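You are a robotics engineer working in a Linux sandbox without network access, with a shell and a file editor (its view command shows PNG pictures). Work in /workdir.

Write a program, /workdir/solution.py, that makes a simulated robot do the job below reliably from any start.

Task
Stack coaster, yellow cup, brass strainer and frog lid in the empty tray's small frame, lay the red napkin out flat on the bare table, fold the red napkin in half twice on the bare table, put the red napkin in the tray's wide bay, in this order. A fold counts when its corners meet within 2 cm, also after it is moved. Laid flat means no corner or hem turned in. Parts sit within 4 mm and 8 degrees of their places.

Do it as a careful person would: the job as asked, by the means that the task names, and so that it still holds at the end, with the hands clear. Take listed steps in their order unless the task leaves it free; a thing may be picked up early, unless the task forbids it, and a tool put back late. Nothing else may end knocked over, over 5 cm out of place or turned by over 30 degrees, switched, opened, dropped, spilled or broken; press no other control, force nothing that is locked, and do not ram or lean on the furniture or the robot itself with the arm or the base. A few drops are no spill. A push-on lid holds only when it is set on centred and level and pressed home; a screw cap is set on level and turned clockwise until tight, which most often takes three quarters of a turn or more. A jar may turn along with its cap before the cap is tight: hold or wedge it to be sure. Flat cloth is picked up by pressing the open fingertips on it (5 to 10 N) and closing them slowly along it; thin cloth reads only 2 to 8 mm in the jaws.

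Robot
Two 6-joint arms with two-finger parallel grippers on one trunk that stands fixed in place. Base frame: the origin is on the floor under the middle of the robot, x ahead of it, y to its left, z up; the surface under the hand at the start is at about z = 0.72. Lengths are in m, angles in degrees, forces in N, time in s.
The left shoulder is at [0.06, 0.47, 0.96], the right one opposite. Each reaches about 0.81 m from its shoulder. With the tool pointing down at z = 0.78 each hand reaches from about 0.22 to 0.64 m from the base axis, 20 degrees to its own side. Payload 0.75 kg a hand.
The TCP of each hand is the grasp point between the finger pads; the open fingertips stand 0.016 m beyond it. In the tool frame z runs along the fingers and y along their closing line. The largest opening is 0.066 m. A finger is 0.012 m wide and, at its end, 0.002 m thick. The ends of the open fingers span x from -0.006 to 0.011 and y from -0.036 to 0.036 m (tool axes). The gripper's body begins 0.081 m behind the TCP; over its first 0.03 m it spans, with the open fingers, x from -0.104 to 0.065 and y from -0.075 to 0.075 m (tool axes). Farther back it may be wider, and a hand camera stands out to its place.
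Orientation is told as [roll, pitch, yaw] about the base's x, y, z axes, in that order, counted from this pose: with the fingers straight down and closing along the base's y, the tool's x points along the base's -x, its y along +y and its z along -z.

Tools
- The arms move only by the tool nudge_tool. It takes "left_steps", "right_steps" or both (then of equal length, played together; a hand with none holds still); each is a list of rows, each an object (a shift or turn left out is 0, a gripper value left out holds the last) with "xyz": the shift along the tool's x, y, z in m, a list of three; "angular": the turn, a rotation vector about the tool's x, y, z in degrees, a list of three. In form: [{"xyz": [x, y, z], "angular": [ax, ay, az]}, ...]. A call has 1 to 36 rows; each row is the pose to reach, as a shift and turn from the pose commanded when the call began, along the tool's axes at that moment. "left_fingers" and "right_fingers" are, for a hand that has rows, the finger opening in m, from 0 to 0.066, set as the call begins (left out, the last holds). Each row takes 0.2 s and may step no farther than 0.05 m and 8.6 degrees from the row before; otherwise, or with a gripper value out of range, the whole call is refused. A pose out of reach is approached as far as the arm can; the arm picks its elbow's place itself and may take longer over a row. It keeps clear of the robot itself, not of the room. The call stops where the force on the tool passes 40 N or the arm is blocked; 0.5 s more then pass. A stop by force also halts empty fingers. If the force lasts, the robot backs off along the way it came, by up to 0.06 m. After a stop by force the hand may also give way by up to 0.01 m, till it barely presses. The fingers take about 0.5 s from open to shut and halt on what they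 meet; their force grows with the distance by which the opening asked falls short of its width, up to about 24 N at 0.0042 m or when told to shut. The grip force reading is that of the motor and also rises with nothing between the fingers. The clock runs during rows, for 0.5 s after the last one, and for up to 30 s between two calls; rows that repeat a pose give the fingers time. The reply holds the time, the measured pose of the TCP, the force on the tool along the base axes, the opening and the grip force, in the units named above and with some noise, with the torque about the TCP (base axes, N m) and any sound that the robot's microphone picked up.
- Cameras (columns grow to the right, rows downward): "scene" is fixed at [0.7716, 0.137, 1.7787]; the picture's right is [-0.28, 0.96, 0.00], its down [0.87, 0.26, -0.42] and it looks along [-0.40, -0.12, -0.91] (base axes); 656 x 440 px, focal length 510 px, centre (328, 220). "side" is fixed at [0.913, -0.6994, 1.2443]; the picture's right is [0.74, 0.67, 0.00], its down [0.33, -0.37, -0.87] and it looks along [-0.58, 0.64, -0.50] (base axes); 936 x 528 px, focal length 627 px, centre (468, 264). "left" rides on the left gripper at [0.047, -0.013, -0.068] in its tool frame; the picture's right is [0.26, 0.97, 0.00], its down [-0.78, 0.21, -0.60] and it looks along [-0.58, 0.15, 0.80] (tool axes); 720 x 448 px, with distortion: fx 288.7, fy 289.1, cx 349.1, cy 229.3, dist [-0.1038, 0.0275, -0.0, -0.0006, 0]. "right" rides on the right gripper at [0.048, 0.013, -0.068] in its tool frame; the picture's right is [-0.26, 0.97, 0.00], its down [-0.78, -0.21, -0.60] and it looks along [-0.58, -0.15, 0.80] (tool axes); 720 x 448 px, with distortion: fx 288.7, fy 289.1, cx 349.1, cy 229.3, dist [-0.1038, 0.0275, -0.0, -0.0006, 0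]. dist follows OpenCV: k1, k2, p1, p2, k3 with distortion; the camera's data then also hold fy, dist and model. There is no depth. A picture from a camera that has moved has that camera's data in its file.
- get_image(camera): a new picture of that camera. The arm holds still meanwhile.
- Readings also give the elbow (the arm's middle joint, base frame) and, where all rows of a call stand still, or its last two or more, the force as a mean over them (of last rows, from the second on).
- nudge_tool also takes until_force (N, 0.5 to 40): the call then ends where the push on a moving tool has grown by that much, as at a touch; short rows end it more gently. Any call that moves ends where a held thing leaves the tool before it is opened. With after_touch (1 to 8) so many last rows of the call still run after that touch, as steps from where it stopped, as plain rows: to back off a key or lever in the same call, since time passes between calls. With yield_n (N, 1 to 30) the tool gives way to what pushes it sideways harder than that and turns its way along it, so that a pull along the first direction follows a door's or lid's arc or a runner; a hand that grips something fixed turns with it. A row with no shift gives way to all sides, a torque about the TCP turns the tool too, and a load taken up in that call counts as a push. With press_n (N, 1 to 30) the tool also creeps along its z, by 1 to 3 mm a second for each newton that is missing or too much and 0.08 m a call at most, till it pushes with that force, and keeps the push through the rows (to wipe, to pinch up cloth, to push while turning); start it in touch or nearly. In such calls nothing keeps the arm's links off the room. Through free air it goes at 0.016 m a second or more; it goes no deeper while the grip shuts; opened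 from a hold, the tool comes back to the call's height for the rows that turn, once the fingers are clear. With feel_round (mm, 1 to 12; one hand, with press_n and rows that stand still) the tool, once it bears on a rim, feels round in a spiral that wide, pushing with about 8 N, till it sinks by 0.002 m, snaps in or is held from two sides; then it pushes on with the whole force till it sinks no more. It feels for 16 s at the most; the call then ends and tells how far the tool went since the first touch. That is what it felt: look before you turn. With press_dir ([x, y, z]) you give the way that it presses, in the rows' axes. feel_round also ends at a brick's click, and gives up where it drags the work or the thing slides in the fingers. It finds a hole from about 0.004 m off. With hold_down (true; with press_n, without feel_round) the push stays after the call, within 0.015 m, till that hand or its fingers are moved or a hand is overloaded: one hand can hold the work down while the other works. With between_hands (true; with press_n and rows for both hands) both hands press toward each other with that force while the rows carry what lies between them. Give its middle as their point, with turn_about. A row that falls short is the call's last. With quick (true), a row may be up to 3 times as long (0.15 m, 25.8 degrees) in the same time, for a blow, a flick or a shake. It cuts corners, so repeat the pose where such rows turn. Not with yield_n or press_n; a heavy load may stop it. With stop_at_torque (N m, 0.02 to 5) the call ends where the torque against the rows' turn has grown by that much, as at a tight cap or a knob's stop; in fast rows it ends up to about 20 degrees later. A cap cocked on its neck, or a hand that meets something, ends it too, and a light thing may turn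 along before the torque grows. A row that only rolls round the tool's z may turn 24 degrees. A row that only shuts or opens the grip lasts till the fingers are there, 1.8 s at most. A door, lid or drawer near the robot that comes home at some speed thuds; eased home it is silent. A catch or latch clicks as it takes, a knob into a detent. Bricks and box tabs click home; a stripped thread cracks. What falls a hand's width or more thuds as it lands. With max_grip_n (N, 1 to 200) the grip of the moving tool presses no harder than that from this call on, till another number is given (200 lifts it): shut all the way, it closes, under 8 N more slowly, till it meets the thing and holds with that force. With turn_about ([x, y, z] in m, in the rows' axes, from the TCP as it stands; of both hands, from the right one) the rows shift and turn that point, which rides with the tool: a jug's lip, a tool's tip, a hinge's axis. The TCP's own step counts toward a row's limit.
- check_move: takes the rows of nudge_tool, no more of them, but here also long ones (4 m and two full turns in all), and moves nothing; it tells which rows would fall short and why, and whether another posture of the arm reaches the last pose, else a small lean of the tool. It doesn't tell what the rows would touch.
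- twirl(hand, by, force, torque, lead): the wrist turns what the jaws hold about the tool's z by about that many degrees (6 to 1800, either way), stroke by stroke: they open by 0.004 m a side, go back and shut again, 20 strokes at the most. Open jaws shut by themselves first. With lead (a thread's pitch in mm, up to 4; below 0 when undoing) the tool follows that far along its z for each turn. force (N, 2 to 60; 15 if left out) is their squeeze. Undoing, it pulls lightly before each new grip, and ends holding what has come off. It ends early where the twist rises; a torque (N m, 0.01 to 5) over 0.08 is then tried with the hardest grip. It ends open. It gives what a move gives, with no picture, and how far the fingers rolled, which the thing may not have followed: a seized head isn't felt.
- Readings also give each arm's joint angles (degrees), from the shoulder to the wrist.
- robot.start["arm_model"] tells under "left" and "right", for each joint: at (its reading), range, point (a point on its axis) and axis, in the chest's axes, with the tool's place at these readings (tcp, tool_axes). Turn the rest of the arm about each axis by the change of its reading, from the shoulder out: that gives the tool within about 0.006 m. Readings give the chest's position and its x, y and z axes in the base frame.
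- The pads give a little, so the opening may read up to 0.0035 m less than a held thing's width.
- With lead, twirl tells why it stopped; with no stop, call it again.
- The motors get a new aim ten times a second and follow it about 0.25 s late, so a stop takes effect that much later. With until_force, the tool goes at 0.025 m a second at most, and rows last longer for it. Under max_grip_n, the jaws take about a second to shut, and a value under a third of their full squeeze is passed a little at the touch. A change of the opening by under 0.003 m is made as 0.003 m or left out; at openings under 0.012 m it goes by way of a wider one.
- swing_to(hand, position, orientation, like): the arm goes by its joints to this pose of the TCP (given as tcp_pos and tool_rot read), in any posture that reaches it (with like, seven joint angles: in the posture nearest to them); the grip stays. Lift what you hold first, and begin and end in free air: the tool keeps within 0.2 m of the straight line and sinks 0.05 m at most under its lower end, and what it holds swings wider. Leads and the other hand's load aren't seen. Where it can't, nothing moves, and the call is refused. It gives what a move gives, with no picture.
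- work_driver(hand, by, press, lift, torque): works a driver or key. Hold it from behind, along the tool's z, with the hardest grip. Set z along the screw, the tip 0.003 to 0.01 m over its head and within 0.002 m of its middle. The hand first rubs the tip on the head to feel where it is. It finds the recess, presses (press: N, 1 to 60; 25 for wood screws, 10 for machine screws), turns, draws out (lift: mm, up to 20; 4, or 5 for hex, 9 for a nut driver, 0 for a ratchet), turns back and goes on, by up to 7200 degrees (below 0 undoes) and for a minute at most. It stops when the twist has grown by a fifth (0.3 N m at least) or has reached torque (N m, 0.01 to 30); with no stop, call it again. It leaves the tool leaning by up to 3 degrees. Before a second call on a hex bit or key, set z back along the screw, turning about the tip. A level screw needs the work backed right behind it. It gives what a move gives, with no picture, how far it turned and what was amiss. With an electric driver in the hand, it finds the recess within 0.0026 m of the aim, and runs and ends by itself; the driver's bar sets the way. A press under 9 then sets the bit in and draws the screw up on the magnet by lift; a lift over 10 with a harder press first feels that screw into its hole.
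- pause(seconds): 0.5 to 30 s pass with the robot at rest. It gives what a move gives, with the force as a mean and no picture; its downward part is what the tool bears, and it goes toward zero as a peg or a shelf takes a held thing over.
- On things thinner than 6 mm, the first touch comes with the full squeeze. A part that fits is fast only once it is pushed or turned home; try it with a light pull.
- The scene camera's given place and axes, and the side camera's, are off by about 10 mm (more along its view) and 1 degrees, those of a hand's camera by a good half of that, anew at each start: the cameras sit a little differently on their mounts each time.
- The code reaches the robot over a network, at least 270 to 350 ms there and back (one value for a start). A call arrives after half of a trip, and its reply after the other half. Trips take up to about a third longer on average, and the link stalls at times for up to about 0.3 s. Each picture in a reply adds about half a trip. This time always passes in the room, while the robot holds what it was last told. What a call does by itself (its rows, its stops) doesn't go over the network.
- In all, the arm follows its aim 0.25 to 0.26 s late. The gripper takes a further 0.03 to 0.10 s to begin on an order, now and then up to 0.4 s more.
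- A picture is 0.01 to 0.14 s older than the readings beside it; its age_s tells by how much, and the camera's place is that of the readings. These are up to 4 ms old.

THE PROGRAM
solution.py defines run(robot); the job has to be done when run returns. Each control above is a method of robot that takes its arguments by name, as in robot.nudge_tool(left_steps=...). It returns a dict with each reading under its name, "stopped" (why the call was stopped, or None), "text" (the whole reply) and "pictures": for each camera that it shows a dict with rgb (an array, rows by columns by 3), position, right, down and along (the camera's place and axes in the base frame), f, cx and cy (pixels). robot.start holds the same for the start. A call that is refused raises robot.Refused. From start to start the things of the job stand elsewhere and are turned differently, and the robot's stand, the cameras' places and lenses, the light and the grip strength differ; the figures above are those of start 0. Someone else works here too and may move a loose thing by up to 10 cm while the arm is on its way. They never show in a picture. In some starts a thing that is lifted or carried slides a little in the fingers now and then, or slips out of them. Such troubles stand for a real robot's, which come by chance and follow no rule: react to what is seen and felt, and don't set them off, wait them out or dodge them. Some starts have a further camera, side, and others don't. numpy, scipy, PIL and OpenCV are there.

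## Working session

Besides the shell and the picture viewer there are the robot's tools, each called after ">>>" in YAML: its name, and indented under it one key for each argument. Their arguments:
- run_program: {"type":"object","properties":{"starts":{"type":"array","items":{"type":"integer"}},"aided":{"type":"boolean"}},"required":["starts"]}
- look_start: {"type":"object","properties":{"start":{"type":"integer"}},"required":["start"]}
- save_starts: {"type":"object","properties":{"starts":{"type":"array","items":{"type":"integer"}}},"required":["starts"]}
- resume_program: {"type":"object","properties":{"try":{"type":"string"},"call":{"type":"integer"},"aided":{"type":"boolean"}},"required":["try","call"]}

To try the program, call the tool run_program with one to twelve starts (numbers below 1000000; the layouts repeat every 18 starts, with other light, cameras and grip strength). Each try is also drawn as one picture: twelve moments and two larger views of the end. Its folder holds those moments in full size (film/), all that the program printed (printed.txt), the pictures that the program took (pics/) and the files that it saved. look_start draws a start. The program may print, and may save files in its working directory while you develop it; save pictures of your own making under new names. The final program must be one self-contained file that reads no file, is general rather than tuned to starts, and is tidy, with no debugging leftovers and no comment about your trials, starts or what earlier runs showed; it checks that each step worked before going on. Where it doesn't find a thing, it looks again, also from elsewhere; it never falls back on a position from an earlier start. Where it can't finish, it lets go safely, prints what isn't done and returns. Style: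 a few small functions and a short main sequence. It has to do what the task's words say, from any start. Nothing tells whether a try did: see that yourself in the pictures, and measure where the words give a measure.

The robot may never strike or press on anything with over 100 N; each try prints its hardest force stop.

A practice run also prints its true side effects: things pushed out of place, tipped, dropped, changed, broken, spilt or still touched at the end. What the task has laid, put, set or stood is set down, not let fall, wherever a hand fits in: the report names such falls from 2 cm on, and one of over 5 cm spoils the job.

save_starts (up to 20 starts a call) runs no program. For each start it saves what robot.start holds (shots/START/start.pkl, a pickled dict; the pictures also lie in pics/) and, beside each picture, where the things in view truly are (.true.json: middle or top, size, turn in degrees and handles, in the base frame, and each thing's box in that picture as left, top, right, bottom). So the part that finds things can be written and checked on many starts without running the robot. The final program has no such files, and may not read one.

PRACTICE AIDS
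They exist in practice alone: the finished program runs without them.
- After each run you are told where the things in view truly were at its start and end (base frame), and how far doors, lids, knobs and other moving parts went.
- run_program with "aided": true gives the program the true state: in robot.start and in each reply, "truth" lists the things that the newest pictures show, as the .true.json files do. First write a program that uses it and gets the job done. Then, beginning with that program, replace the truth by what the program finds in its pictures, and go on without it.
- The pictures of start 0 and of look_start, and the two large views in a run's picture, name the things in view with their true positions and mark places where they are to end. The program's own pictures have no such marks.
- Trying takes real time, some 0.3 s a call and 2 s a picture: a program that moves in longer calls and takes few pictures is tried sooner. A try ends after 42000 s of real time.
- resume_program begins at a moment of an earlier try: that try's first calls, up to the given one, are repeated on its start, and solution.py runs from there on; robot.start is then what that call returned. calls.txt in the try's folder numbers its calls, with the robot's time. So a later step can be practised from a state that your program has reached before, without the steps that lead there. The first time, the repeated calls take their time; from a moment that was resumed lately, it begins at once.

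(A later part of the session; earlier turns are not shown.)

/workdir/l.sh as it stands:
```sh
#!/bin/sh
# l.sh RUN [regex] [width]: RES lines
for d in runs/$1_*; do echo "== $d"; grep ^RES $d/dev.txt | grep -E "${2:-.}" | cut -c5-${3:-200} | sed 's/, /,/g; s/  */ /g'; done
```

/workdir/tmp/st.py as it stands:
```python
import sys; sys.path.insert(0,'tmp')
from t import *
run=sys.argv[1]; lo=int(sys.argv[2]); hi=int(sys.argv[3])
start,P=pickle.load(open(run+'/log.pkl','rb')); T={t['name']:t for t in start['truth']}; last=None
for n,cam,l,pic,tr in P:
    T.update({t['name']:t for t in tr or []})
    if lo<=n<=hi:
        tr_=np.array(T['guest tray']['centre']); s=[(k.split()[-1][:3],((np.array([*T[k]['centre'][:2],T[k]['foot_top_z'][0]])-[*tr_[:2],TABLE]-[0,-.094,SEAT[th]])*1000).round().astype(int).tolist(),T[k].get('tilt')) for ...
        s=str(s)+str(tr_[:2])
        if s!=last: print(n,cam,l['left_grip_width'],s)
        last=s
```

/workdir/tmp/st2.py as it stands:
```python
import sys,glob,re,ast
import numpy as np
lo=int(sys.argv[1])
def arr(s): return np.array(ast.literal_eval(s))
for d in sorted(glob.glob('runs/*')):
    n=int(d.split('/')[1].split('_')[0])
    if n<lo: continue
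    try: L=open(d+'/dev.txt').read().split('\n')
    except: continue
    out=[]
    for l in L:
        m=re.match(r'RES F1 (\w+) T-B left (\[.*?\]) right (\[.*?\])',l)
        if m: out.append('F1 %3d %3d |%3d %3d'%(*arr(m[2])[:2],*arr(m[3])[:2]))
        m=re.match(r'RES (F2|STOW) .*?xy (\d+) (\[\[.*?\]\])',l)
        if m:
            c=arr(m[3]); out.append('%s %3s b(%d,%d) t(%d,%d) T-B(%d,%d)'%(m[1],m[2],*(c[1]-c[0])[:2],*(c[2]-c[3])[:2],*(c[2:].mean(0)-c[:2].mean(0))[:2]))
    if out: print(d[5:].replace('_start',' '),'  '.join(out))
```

```bash
cd /workdir; python3 tmp/st2.py 190 | cut -c1-200
```

```text
193 77 F2  44 b(10,5) t(-3,5) T-B(35,15)
194 77 F2  50 b(9,6) t(-1,-3) T-B(40,-25)
195 77 F2  29 b(11,4) t(-3,2) T-B(22,-3)  STOW 202 b(-15,-32) t(4,-8) T-B(189,-50)
196 77 F2  15 b(11,2) t(-4,7) T-B(0,-9)
197 77 STOW  93 b(6,36) t(16,19) T-B(66,25)
198 77 STOW  26 b(-4,8) t(-9,1) T-B(16,-8)
199 77 STOW  27 b(0,10) t(9,6) T-B(-19,12)
200 77 STOW  16 b(6,6) t(-3,9) T-B(-8,-5)
201 77 F2  17 b(12,5) t(-3,2) T-B(4,10)  STOW 232 b(43,54) t(10,-7) T-B(186,-115)
202 77 STOW   8 b(3,-1) t(5,-2) T-B(-1,6)
203 79 F1  -5  14 | 10  13
203 80 F1  -1  -7 |  3  -7
203 82 F1   3  12 |  5  13  F2 282 b(4,12) t(6,13) T-B(2,-269)
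203 86 F1   2  10 |  2   7  F2  72 b(4,10) t(27,-4) T-B(-26,-56)  STOW 239 b(1,3) t(50,43) T-B(-178,147)
203 88 F1   9 -11 |  0  -4  F2 174 b(18,-17) t(104,116) T-B(-28,-92)  STOW 236 b(-54,174) t(115,-199) T-B(93,49)
204 103 F1   1 -23 |-20 -20  F2  40 b(-2,-24) t(-21,31) T-B(-6,9)  STOW  33 b(-26,6) t(26,16) T-B(-2,19)
204 105 F1 219 -26 |259 -33
204 106 F1  -2  -7 |  6  -1  F2  53 b(0,-5) t(-7,27) T-B(34,-21)  STOW 225 b(-48,102) t(92,-119) T-B(107,-29)
204 111 F1  -1 -17 |-10 -15
204 90 F1  -6 -12 |  3  -1  F2  22 b(-7,-14) t(5,2) T-B(12,-14)  STOW  52 b(-19,8) t(-6,-3) T-B(-39,-8)
204 91 F1   1  -9 |  6  -4  F2  25 b(4,-9) t(-8,17) T-B(2,11)  STOW 240 b(-16,12) t(-36,68) T-B(-183,79)
204 92 F1  36 -31 | -9 -31
205 90 F2  35 b(-5,-14) t(0,16) T-B(7,19)
206 86 F2  10 b(4,8) t(-2,5) T-B(2,-3)
207 82 F2 280 b(3,9) t(-24,9) T-B(-8,-271)
208 119 F1   5   4 |  2  10  F2  37 b(5,4) t(-10,-3) T-B(-5,-31)  STOW  58 b(3,2) t(-10,1) T-B(-31,44)
208 120 F1  28   0 |  0  -2  F2  96 b(18,-12) t(-81,-30) T-B(-42,-20)  STOW 251 b(-53,4) t(90,-33) T-B(-38,207)
209 86 F2  15 b(2,10) t(-3,2) T-B(-8,-7)  STOW  31 b(8,-1) t(7,-4) T-B(-15,19)
210 86 F2  17 b(5,9) t(-1,1) T-B(10,7)  STOW 180 b(-20,162) t(1,2) T-B(-41,92)
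211 86 STOW  18 b(-1,9) t(2,6) T-B(15,-2)
212 86 F2  13 b(3,9) t(-12,5) T-B(-3,1)  STOW  17 b(-1,9) t(-8,10) T-B(-11,-2)
213 135 F1 -14  33 | 17  36  F2  42 b(-19,33) t(-12,-10) T-B(-21,9)  STOW  63 b(-61,17) t(-9,-4) T-B(25,28)
213 137 F1  -3  30 |  3  23  F2  35 b(-4,30) t(0,-15) T-B(22,6)  STOW  32 b(-18,27) t(6,-8) T-B(8,11)
213 138 F1  12   9 | 10  16  F2  17 b(12,7) t(-4,3) T-B(8,6)  STOW  10 b(7,8) t(2,2) T-B(1,0)
213 139 F1   7  11 | 10  12  F2 126 b(5,6) t(-126,3) T-B(-59,-4)  STOW 226 b(18,-141) t(-27,-48) T-B(-47,127)
213 143 F1   6   6 | 11  15  F2  12 b(7,8) t(-2,3) T-B(7,2)  STOW  14 b(-1,12) t(0,5) T-B(3,-6)
214 132 F1 272  -9 |258   3
214 134 F1 274   0 |260  11
214 146 F1  -1  25 | 13  27  F2  36 b(-3,23) t(-5,-15) T-B(-1,-17)  STOW 247 b(29,30) t(3,-13) T-B(78,208)
215 157 F1  28  16 | 11  -5  F2  49 b(49,7) t(-4,15) T-B(17,-12)  STOW  42 b(27,24) t(-2,19) T-B(-23,-2)
215 158 F1  23  26 |  6  14  F2  33 b(25,22) t(-15,5) T-B(1,3)  STOW  28 b(24,15) t(-13,11) T-B(-7,3)
215 160 F1  36  12 |  2  -8  F2  39 b(37,10) t(-2,14) T-B(19,-2)  STOW  42 b(22,15) t(-5,20) T-B(22,-20)
215 161 F1   8   6 |  9  12  F2  17 b(9,4) t(-9,4) T-B(8,-2)  STOW  12 b(7,4) t(3,4) T-B(1,-8)
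215 162 F1   7   7 |  6  12  F2   9 b(6,8) t(-8,2) T-B(-2,1)  STOW  13 b(1,9) t(-2,4) T-B(-5,-6)
215 163 F1   5   4 |  1   7  F2   7 b(5,5) t(-3,3) T-B(0,3)  STOW   9 b(0,8) t(1,6) T-B(-4,-2)
215 164 F1  23  20 |  0   9  F2  38 b(20,26) t(-7,5) T-B(8,19)  STOW  29 b(10,27) t(-2,6) T-B(0,12)
215 166 F1  24  14 |  6   9  F2  26 b(21,9) t(-19,8) T-B(-7,0)  STOW  25 b(14,10) t(-14,10) T-B(-12,-6)
215 173 F1  10   8 |  9  11  F2  12 b(7,10) t(2,3) T-B(4,2)  STOW  11 b(3,9) t(4,4) T-B(-1,-3)
216 175 F1   3  14 |  6  14  F2  19 b(2,13) t(-12,1) T-B(-11,-2)  STOW  33 b(-1,6) t(14,-13) T-B(-25,-10)
216 177 F1 -32  20 |  4  36  F2 142 b(-35,35) t(-95,-80) T-B(-25,-73)  STOW 232 b(-70,-145) t(-68,-90) T-B(74,65)
216 178 F1  10  18 | 15  21  F2 273 b(2,20) t(6,79) T-B(35,-222)
216 179 F1 197 109 | -2   2  F2 230 b(169,157) t(-7,7) T-B(93,55)
216 180 F1   8   5 |  8   9  F2  25 b(6,6) t(-3,1) T-B(-19,11)  STOW 161 b(12,1) t(9,-6) T-B(-76,134)
216 181 F1   7   9 |  9  12  F2  15 b(7,8) t(5,3) T-B(-1,9)  STOW   8 b(5,7) t(1,7) T-B(1,-1)
216 182 F1 241  24 |265  16
216 184 F1  26  34 | 43  24  F2 102 b(37,29) t(34,88) T-B(-12,-32)  STOW 255 b(35,164) t(99,81) T-B(-11,126)
216 185 F1  24  19 |  6  14  F2  32 b(31,11) t(-3,-6) T-B(5,0)  STOW  22 b(16,12) t(15,-8) T-B(-1,-12)
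217 186 F1   5   9 | 10  13  F2  24 b(8,1) t(-25,0) T-B(-5,-5)  STOW  23 b(3,1) t(-12,-8) T-B(-13,-6)
217 188 F1   1   0 |  7  14  F2  17 b(6,6) t(-17,2) T-B(0,0)  STOW  32 b(16,-2) t(-3,-4) T-B(-22,4)
217 189 F1 -11  21 |  6  24  F2  61 b(-14,17) t(-57,-24) T-B(-5,-33)  STOW  99 b(-26,12) t(-67,-60) T-B(-27,-43)
217 190 F1   5   7 |  6   9  F2  16 b(5,6) t(-4,2) T-B(11,-2)  STOW  19 b(4,3) t(-1,5) T-B(9,-15)
217 191 F1   3  17 | 15  25  F2  88 b(5,18) t(10,26) T-B(9,-66)  STOW 187 b(0,8) t(55,103) T-B(-14,-127)
217 193 F1   3  22 | 25  22  F2  32 b(4,18) t(7,-18) T-B(-18,7)  STOW 195 b(106,-20) t(57,129) T-B(18,113)
217 194 F1  13  12 |  7  16  F2  15 b(13,8) t(-2,2) T-B(-3,-4)  STOW  26 b(7,2) t(6,2) T-B(-17,-10)
217 195 F1  -6  14 | 17  33  F2  25 b(-4,17) t(10,-11) T-B(-8,-11)  STOW 213 b(21,10) t(19,-19) T-B(46,193)
217 196 F1   2  15 |-18  38  F2  49 b(3,16) t(-30,-37) T-B(-8,-16)  STOW  56 b(-3,14) t(-33,-37) T-B(-16,-21)
```

```bash
cd /workdir; ./l.sh 217 'F1|end|crease|pinched|sight|taken|F2|STOW' 190 | grep -v -E '^ *(sight False)' | awk '/^==/{print; next} {print}' | head -150
```

```text
== runs/217_start186
F1 True T-B left [5,9,8] right [10,13,7]
end 1 [442,-145] 89 [[275,0,2],[284,-5,10],[13,-11,8],[-1,-1,1]]
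 crease [-17,126]
 pinched 0.0078 hd-91 t32>-80 [-1,115,9] moved [[-7,8,1],[-1,0,0]]
 sight ([-9,-3],[[8,21,6],[6,1,1]])
 taken True [0.0019,0.0018] [[23,6,-25],[-13,0,-30]] [29,20,97,37]
 sight ([-29,-23],[[1,8,2],[0,2,10]])
 sight ([-1,2],[[-2,7,2],[-3,1,9]])
 sight ([0,-1],[[-2,8,2],[-3,2,9],[5,31,21]])
F2 True 3D 25 xy 24 [[-1,2,1],[7,3,3],[-15,-3,4],[10,-3,7]]
end -1 [473,11] -91 [[-4,10,1],[-6,3,2],[0,24,3],[-1,-1,7]]
 crease [-8,143]
 pinched 0.003 hd89 t23>72 [23,131,5] moved [[1,1,0],[1,2,0],[-1,1,0],[-7,10,0]]
 sight ([-10,7],[[6,7,1],[4,0,2],[9,22,3],[0,7,7]])
 taken True [0.0026,0.0026] [[-28,8,-26],[-32,5,-30],[-12,2,-29],[-30,-1,-36]] [36,27,96,38]
STOW 3D 23 xy 23 [[5,3,7],[8,4,9],[-13,-7,9],[-1,1,13]] box [-64,-68] [75,72] (0.25,0.753)
== runs/217_start187
== runs/217_start188
F1 True T-B left [1,0,17] right [7,14,7]
end 1 [437,-97] 86 [[277,5,1],[277,4,18],[13,-9,12],[-1,-3,5]]
 crease [-7,125]
 pinched 0.0074 hd-94 t22>-77 [9,114,4] moved [[-3,7,0],[-1,3,0]]
 sight ([-5,-3],[[14,4,11],[3,4,5]])
 taken True [0.0018,0.002] [[0,3,-25],[-12,2,-34]] [29,20,98,34]
 sight ([-24,-45],[[9,7,1],[2,4,7]])
 sight ([-7,7],[[7,3,1],[0,1,7]])
 sight ([1,0],[[6,4,1],[-1,2,7]])
F2 True 3D 17 xy 17 [[-3,-3,1],[3,3,5],[-9,1,3],[8,-1,2]]
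end -1 [487,21] -94 [[1,10,1],[-6,4,5],[-4,17,3],[-3,-1,2]]
 crease [-5,132]
 pinched 0.0029 hd85 t23>69 [26,119,2] moved [[-3,4,0],[-4,3,-1],[-6,10,-2],[-11,17,0]]
 sight ([-22,9],[[17,8,1],[11,0,4],[8,20,1],[4,11,1]])
 taken True [0.0024,0.0028] [[-35,13,-13],[-46,4,-20],[-31,4,-33],[-33,5,-40]] [39,33,77,36]
end -1 [487,27] -97 [[1,5,1],[-6,-2,5],[-14,23,1],[-14,15,1]]
 crease [-6,139]
 pinched 0.0056 hd83 t21>66 [31,129,3] moved [[-6,11,0],[-6,10,1],[-4,18,0],[-6,11,0]]
 sight ([-32,9],[[22,8,1],[14,0,4],[7,33,1],[5,21,1]])
 taken True [0.0027,0.0028] [[-23,2,-19],[-30,-6,-26],[-6,-3,-36],[-10,-4,-44]] [37,35,86,36]
STOW 3D 32 xy 32 [[3,-1,7],[19,-3,10],[-13,0,7],[-10,4,7]] box [-63,-93] [99,64] (0.26,0.755)
== runs/217_start189
F1 True T-B left [-11,21,-7] right [6,24,0]
end 1 [420,-218] 87 [[273,-12,11],[293,0,4],[23,-13,7],[-2,-9,7]]
 crease [-6,126]
 pinched 0.0082 hd-93 t47>-86 [13,111,6] moved [[-7,9,1],[-2,1,1]]
 sight ([-8,-4],[[21,9,6],[2,-2,6]])
 taken True [0.0072,0.0017] [[-8,2,0],[-33,5,-24]] [29,20,96,33]
 sight ([-35,6],[[5,0,10],[-12,16,4]])
 sight ([0,-42],[[9,38,11]])
 sight ([-1,40],[[6,-1,11],[-12,12,4]])
F2 True 3D 61 xy 61 [[10,8,8],[-4,25,4],[-31,-29,3],[26,-5,4]]
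end -1 [447,-94] -94 [[-17,12,6],[-33,29,5],[23,52,3],[-5,-4,1]]
 crease [-19,154]
 pinched 0.0061 hd87 t12>57 [15,150,4] moved [[-2,7,-2],[-2,7,0],[0,7,1],[-6,7,0]]
 sight ([-21,7],[[3,16,4],[-13,33,5],[9,1,1]])
 taken True [0.0021,0.0021] [[-11,0,-29],[7,-5,-49],[32,4,5],[-20,0,-27]] [37,29,114,36]
end -1 [434,-94] -96 [[-13,6,1],[-29,24,4],[28,50,3],[-7,-3,1]]
 crease [-16,151]
 pinched 0.0027 hd84 t12>55 [15,139,4] moved [[-3,6,0],[-2,5,-1],[-1,8,1],[-5,8,0]]
 sight ([-34,10],[[16,8,1],[0,27,2],[20,0,1]])
 taken True [0.0025,0.0025] [[-36,4,-9],[-14,-5,-36],[26,-8,15],[-34,0,-15]] [37,29,100,30]
STOW 3D 100 xy 99 [[27,16,7],[1,28,24],[-47,-51,13],[20,9,8]] box [-65,-81] [88,61] (0.28,0.771)
== runs/217_start190
F1 True T-B left [5,7,8] right [6,9,2]
end 1 [423,-195] 86 [[274,0,4],[282,-4,12],[6,-8,3],[-3,-2,1]]
 crease [-22,123]
 pinched 0.0078 hd-93 t47>-87 [-6,114,10] moved [[-5,5,2],[-1,2,0]]
 sight ([-9,-8],[[12,5,5],[6,7,1]])
 taken True [0.0018,0.0021] [[-13,4,-27],[-12,0,-31]] [29,20,102,35]
 sight ([-33,-15],[[9,9,3],[4,4,11]])
 sight ([3,0],[[6,9,4],[1,5,12]])
 sight ([-2,0],[[6,11,4],[0,6,12]])
F2 True 3D 17 xy 16 [[-8,-2,1],[-3,4,2],[4,0,6],[8,-2,7]]
end -1 [466,-68] -92 [[-4,14,1],[-10,8,2],[-5,1,6],[-2,-2,7]]
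 crease [-4,144]
 pinched 0.0018 hd88 t13>57 [28,131,2] moved [[0,1,0],[0,2,0],[0,2,0],[-1,4,0]]
 sight ([-13,2],[[9,15,1],[4,11,2],[9,4,6],[11,2,7]])
 taken True [0.0027,0.0015] [[-24,2,-15],[-29,-1,-19],[-34,-6,-11],[-34,-12,-9]] [36,25,103,30]
STOW 3D 20 xy 19 [[-7,6,7],[-3,9,8],[4,-5,13],[5,-10,14]] box [-76,-77] [68,69] (0.25,0.759)
== runs/217_start191
F1 True T-B left [3,17,0] right [15,25,4]
end 1 [439,-28] 90 [[276,-13,2],[293,-16,2],[23,-19,5],[-2,-4,1]]
 crease [-12,114]
 pinched 0.0024 hd-90 t21>-73 [8,109,7] moved [[-2,2,0],[-3,3,0]]
 sight ([-11,-15],[[31,-1,5],[5,11,1]])
 taken True [0.002,0.0018] [[-1,3,-7],[15,1,-28]] [28,19,105,15]
 sight ([-31,-26],[[6,3,2],[-10,-2,2]])
 sight ([-6,-4],[[12,7,2],[-5,2,3]])
 sight ([0,4],[[11,2,2],[-6,-2,3]])
 sight ([16,-45],[[-9,47,1]])
F2 False 3D 88 xy 88 [[-7,24,2],[-2,42,3],[10,-20,19],[0,-46,11]]
end -1 [487,106] -98 [[12,0,2],[-8,-2,3],[53,-24,18],[79,-17,11]]
 crease [5,136]
 pinched 0.0018 hd81 t22>66 [37,129,3] moved [[-1,4,0],[-1,6,0],[-2,4,-2],[-1,4,1]]
 sight ([-11,6],[[20,0,2],[2,-1,3]])
 taken True [0.0024,0.0018] [[-28,5,-8],[-32,3,-28],[-34,-27,40],[-16,-39,66]] [35,27,96,34]
end -1 [478,104] -101 [[11,-3,1],[-7,-3,3],[64,-27,16],[101,-11,14]]
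 crease [11,136]
 pinched 0.0018 hd79 t22>63 [42,128,3] moved [[-2,5,1],[-2,7,-1],[-3,6,0],[-2,5,-1]]
 sight ([-11,6],[[20,-3,1],[2,1,3]])
 taken True [0.0024,0.0018] [[-32,7,-8],[-31,-10,-25],[-41,-22,44],[-22,-39,68]] [36,28,94,34]
STOW 3D 188 xy 187 [[7,60,7],[7,68,7],[20,-12,13],[-35,-115,28]] box [-64,-99] [70,78] (0.29,0.782)
== runs/217_start192
== runs/217_start193
F1 True T-B left [3,22,0] right [25,22,-3]
end 1 [456,2] 90 [[254,2,1],[276,-1,1],[0,-5,2],[-22,20,5]]
 crease [-25,132]
 pinched 0.002 hd-90 t21>-74 [-3,125,5] moved [[-5,6,1],[-5,3,-3]]
 sight ([-29,2],[[23,0,3],[3,19,4]])
 taken True [0.002,0.002] [[-7,1,-14],[3,1,-30]] [29,22,102,19]
 sight ([-31,-18],[[7,2,1],[-11,-2,1]])
 sight ([-5,0],[[12,2,1],[-6,-2,1]])
 sight ([-2,1],[[13,1,1],[-5,-4,1]])
F2 True 3D 41 xy 32 [[7,-12,1],[11,6,2],[-6,-5,15],[-13,13,27]]
end -1 [474,81] -99 [[12,-1,1],[-7,-2,2],[7,13,15],[-10,22,27]]
 crease [-1,139]
 pinched 0.0077 hd81 t22>64 [31,126,4] moved [[-1,1,0],[-1,1,0],[-5,5,7],[3,5,8]]
 sight ([-10,0],[[21,1,1],[3,1,2],[11,15,17],[-1,24,27]])
 taken True [0.0022,0.0068] [[-42,20,7],[-49,30,-8],[-18,-1,-25],[-14,-4,-37]] [36,28,98,36]
end -1 [485,76] -102 [[12,-1,1],[-7,-2,3],[-9,37,10],[-18,38,11]]
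 crease [-9,153]
 pinched 0.0081 hd78 t22>62 [21,146,4] moved [[0,0,0],[1,0,-1],[-3,2,-4],[-3,6,-5]]
 sight ([-8,-3],[[21,1,1],[3,-1,2],[-3,39,8],[-15,46,5]])
 taken True [0.0013,0.0024] [[-34,22,0],[-40,32,-15],[8,2,-45],[15,4,-60]] [36,29,119,33]
STOW 3D 195 xy 195 [[-62,-47,6],[44,-67,24],[38,121,17],[-19,-8,10]] box [-55,-159] [58,48] (0.32,0.829)
== runs/217_start194
F1 True T-B left [13,12,5] right [7,16,0]
end 1 [416,-26] 91 [[269,1,2],[281,-12,7],[13,-11,1],[-3,-4,1]]
 crease [-24,126]
 pinched 0.002 hd-89 t21>-73 [-5,121,6] moved [[-6,8,2],[-5,9,0]]
 sight ([-12,-3],[[20,-2,3],[5,4,1]])
 taken True [0.0018,0.0018] [[-15,4,-31],[-17,-1,-36]] [34,32,93,39]
 sight ([-17,-38],[[3,12,3],[-3,-2,7]])
 sight ([-10,2],[[6,12,3],[-2,-1,7]])
 sight ([0,0],[[5,13,3],[-2,0,7]])
F2 True 3D 15 xy 15 [[-5,-2,1],[8,6,2],[-3,-1,6],[-1,-3,7]]
end -1 [452,51] -96 [[3,10,1],[-6,-2,2],[2,8,6],[4,6,7]]
 crease [4,138]
 pinched 0.0028 hd84 t22>67 [38,128,7] moved [[0,2,0],[0,4,3],[-1,8,0],[-6,20,1]]
 sight ([-7,5],[[11,9,1],[0,0,4],[9,12,6],[6,21,8]])
 taken True [0.0028,0.0024] [[-28,6,-15],[-34,4,-25],[-20,-1,-19],[-12,-1,-21]] [35,28,95,35]
STOW 3D 27 xy 26 [[5,4,9],[12,6,13],[-6,-4,17],[-12,-6,19]] box [-77,-85] [82,66] (0.27,0.747)
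== runs/217_start195
F1 True T-B left [-6,14,2] right [17,33,7]
end 1 [443,-88] 99 [[273,-18,3],[288,-14,5],[24,-26,10],[-6,-4,3]]
 crease [-23,106]
 pinched 0.0015 hd-82 t27>-68 [-7,97,4] moved [[-5,7,-1],[-4,9,0]]
 sight ([-12,-10],[[31,-6,9],[3,14,2]])
 taken True [0.0015,0.002] [[-20,6,-21],[-10,4,-42]] [37,27,79,36]
 sight ([-17,-37],[[9,-1,3],[-5,0,5]])
```

```bash
cd /workdir; cat tmp/dry3.py | head -60; cat tmp/ed.py; cat dev/st.py | head -120
```

```text
import sys,os; sys.path.insert(0,'tmp')
import lib
from dry import *
class FO:
    def __init__(s,*a): pass
    def squared(s,p,w): return at_height(p,0)
def show(P):
    z=P[:3,2]; return f'hd{heading(P[:3,1])-90:.0f} t{np.degrees(np.arccos(min(1,-z[2]))):.0f}>{heading(z):.0f}'
CUR={}; OUT=[]
def dbg(n,*a):
    if n in('pinched','slide','far','carry'): OUT.append((a[0] if n=='carry' else n)[:3]+' '+CUR['r'].stat()+(str([show(x.pose) for x in CUR['r'].arms]) if os.environ.get('S') else ' '+show(a[1].pose) if n=='pinched' or n=='slide' and not OUT[-1].startswith('sli') else ''))
class FV:
    clear=np.ones((9,9)); project=lambda s,p:[1,1]
Dry.look=lambda s,a=None:FV()
lib.ear_length=lambda v:.03; lib.Outline=FO; lib.DBG=dbg
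def rect(x0,x1,y0,y1): return np.array([[x0,y1,TABLE],[x0,y0,TABLE],[x1,y0,TABLE],[x1,y1,TABLE]])
lib.P.update(eval(os.environ.get('P','{}')))
for n in map(int,sys.argv[1:] or range(18)):
    r=CUR['r']=Dry(n); OUT.clear()
    for p in PARTS: p.put(seat(p)); mark(r.room,p)
    try:
        park(r); r.reset(); e=min(draw_ends(r),key=lambda t:t[0])[1]; c=rect(e[0],e[0]+.138,e[1]-.138,e[1]+.138); OUT.append(str(e[:2]))
        class O: corners=lambda:c
        lib.overview=lambda *a:O
        end=take_end(r,1,.025,.028,0); turn_over(r,end); OUT.append('off '+r.stat()); y=r.right.tip[1]-.008; park(r); OUT.append('\n    y%.3f'%y); r.reset()
        y=min(y,TRAY.place[1]-.285)
        class O:
            corners=lambda:rect(e[0],e[0]+.138,y-.138,y); fills=lambda *a:True
        lib.overview=lambda *a:O; stow(r); OUT.append('off '+r.stat())
    except Trouble as e: OUT.append(str(e)+r.stat())
    print(n,' | '.join(o if os.environ.get('S') else __import__('re').sub(r' \d+/-?\d+/\d+','',o) for o in OUT))
def rep(f,*pairs):
    f='/workdir/'+(f if '/' in f else 'src/'+f+'.py'); s=open(f).read()
    for a,b in zip(pairs[::2],pairs[1::2]):
        assert s.count(a)==1,(f,s.count(a),a)
        s=s.replace(a,b)
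    open(f,'w').write(s)
def fn(f,name,new):
    """replaces a top-level function"""
    import re
    f='/workdir/'+(f if '/' in f else 'src/'+f+'.py'); s=open(f).read(); m=re.search(rf'^def {name}\(.*?(?=\n\n\n|\n*\Z)',s,re.S|re.M); assert m,name
    open(f,'w').write(s[:m.start()]+new.strip('\n')+s[m.end():] if new else s[:m.start()]+s[m.end():].lstrip('\n'))
# ---- states and cloth logging
def skey(r): return f"/workdir/states/{r['t']:.1f}_{r['left_joint angles'][0]:.0f}_{r['right_joint angles'][1]:.0f}.pkl"
def save(rig,tag,**extra):
    R=SPY[0]; rig.send({a:[{"xyz":[0,0,0]}] for a in rig.arms},None,{}); M=(*rig.arms,rig.stand)
    pickle.dump(dict(err=[a.error for a in M],poses=[th.pose for th in THINGS],boxes=rig.room.boxes,edge=rig.room.edge,woods=[a.wood for a in M],model=R.start['arm_model'],n=R.n,tag=tag,extra=extra,floor=[a.floor for a in rig.arms],play=[a.play for a in rig.arms],sent=[a.sent for a in rig.arms]),open(skey(R.last),'wb'))
    log('RES state',tag,R.n)
def begin(robot,force=None):
    R=Spy(robot); SPY.append(R)
    if R.start['t']<1: return R,Rig(R),None,{}
    import glob
    key=lambda f:np.array([float(x) for x in f.split('/')[-1][:-4].split('_')])
    fs=sorted(glob.glob('/workdir/states/*.pkl'),key=lambda f:np.abs(key(f)-key(skey(R.start))).sum())
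    if force: fs=glob.glob(f'/workdir/states/{force}*.pkl')
    log('state file',fs[0],skey(R.start))
    S=pickle.load(open(fs[0],'rb')); R.start=dict(R.start); R.start['arm_model']=S['model']; rig=Rig(R); R.n=S['n']
    for a,e,w in zip((*rig.arms,rig.stand),S['err'],S['woods']): a.error,a.wood=e,w
    for th,p in zip(THINGS,S['poses']): th.put(p)
    for a,p,s in zip(rig.arms,S.get('play',[]),S.get('sent',[])):
        if not force: a.play,a.sent=p,s
    for a,f in zip(rig.arms,S.get('floor',[])): a.floor=f
    rig.room.boxes,rig.room.edge=S['boxes'],S['edge']
    return R,rig,S['tag'],S['extra']
HAS={}
def tc(pic=True):
    """true corners in the model's frame"""
    R=SPY[0]
    if pic:
        if HAS.get('side',True):
            try: R.get_image(camera='side')
            except Exception: HAS['side']=False; R.n-=0
        if not HAS.get('side',True): R.get_image(camera='scene')
    if 'red napkin' not in R.T: return np.zeros((4,3))
    g=(TRAY.place-tfoot(TRAY))*[1,1,0]
    return np.array(R.T['red napkin']['own_corners'])+np.nan_to_num(g)
def tn(): t=SPY[0].T.get('red napkin',{}); return t.get('lies_open'),t.get('top_z')
def sloc(st,v): v=np.asarray(v); return mm([v@st.along,v@st.across,v[2]])
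def nearest(c,p): return int(np.argmin(norm((c-p)[:,:2])))
def wide(c): return int(max(norm(a-b) for a in c for b in c)*1000)
TOPS=[]
def top(view,mid,h=.003,r=.16):
    x,y=np.meshgrid(np.arange(r,-r,-r/150),np.arange(r,-r,-r/150),indexing='ij'); pts=np.dstack([x+mid[0],y+mid[1],0*x+TABLE+h])
    im=sample(view.rgb,view.project(pts)).copy(); TOPS.append(im); cv2.imwrite(f'top{len(TOPS):02d}.png',im[...,::-1])
```

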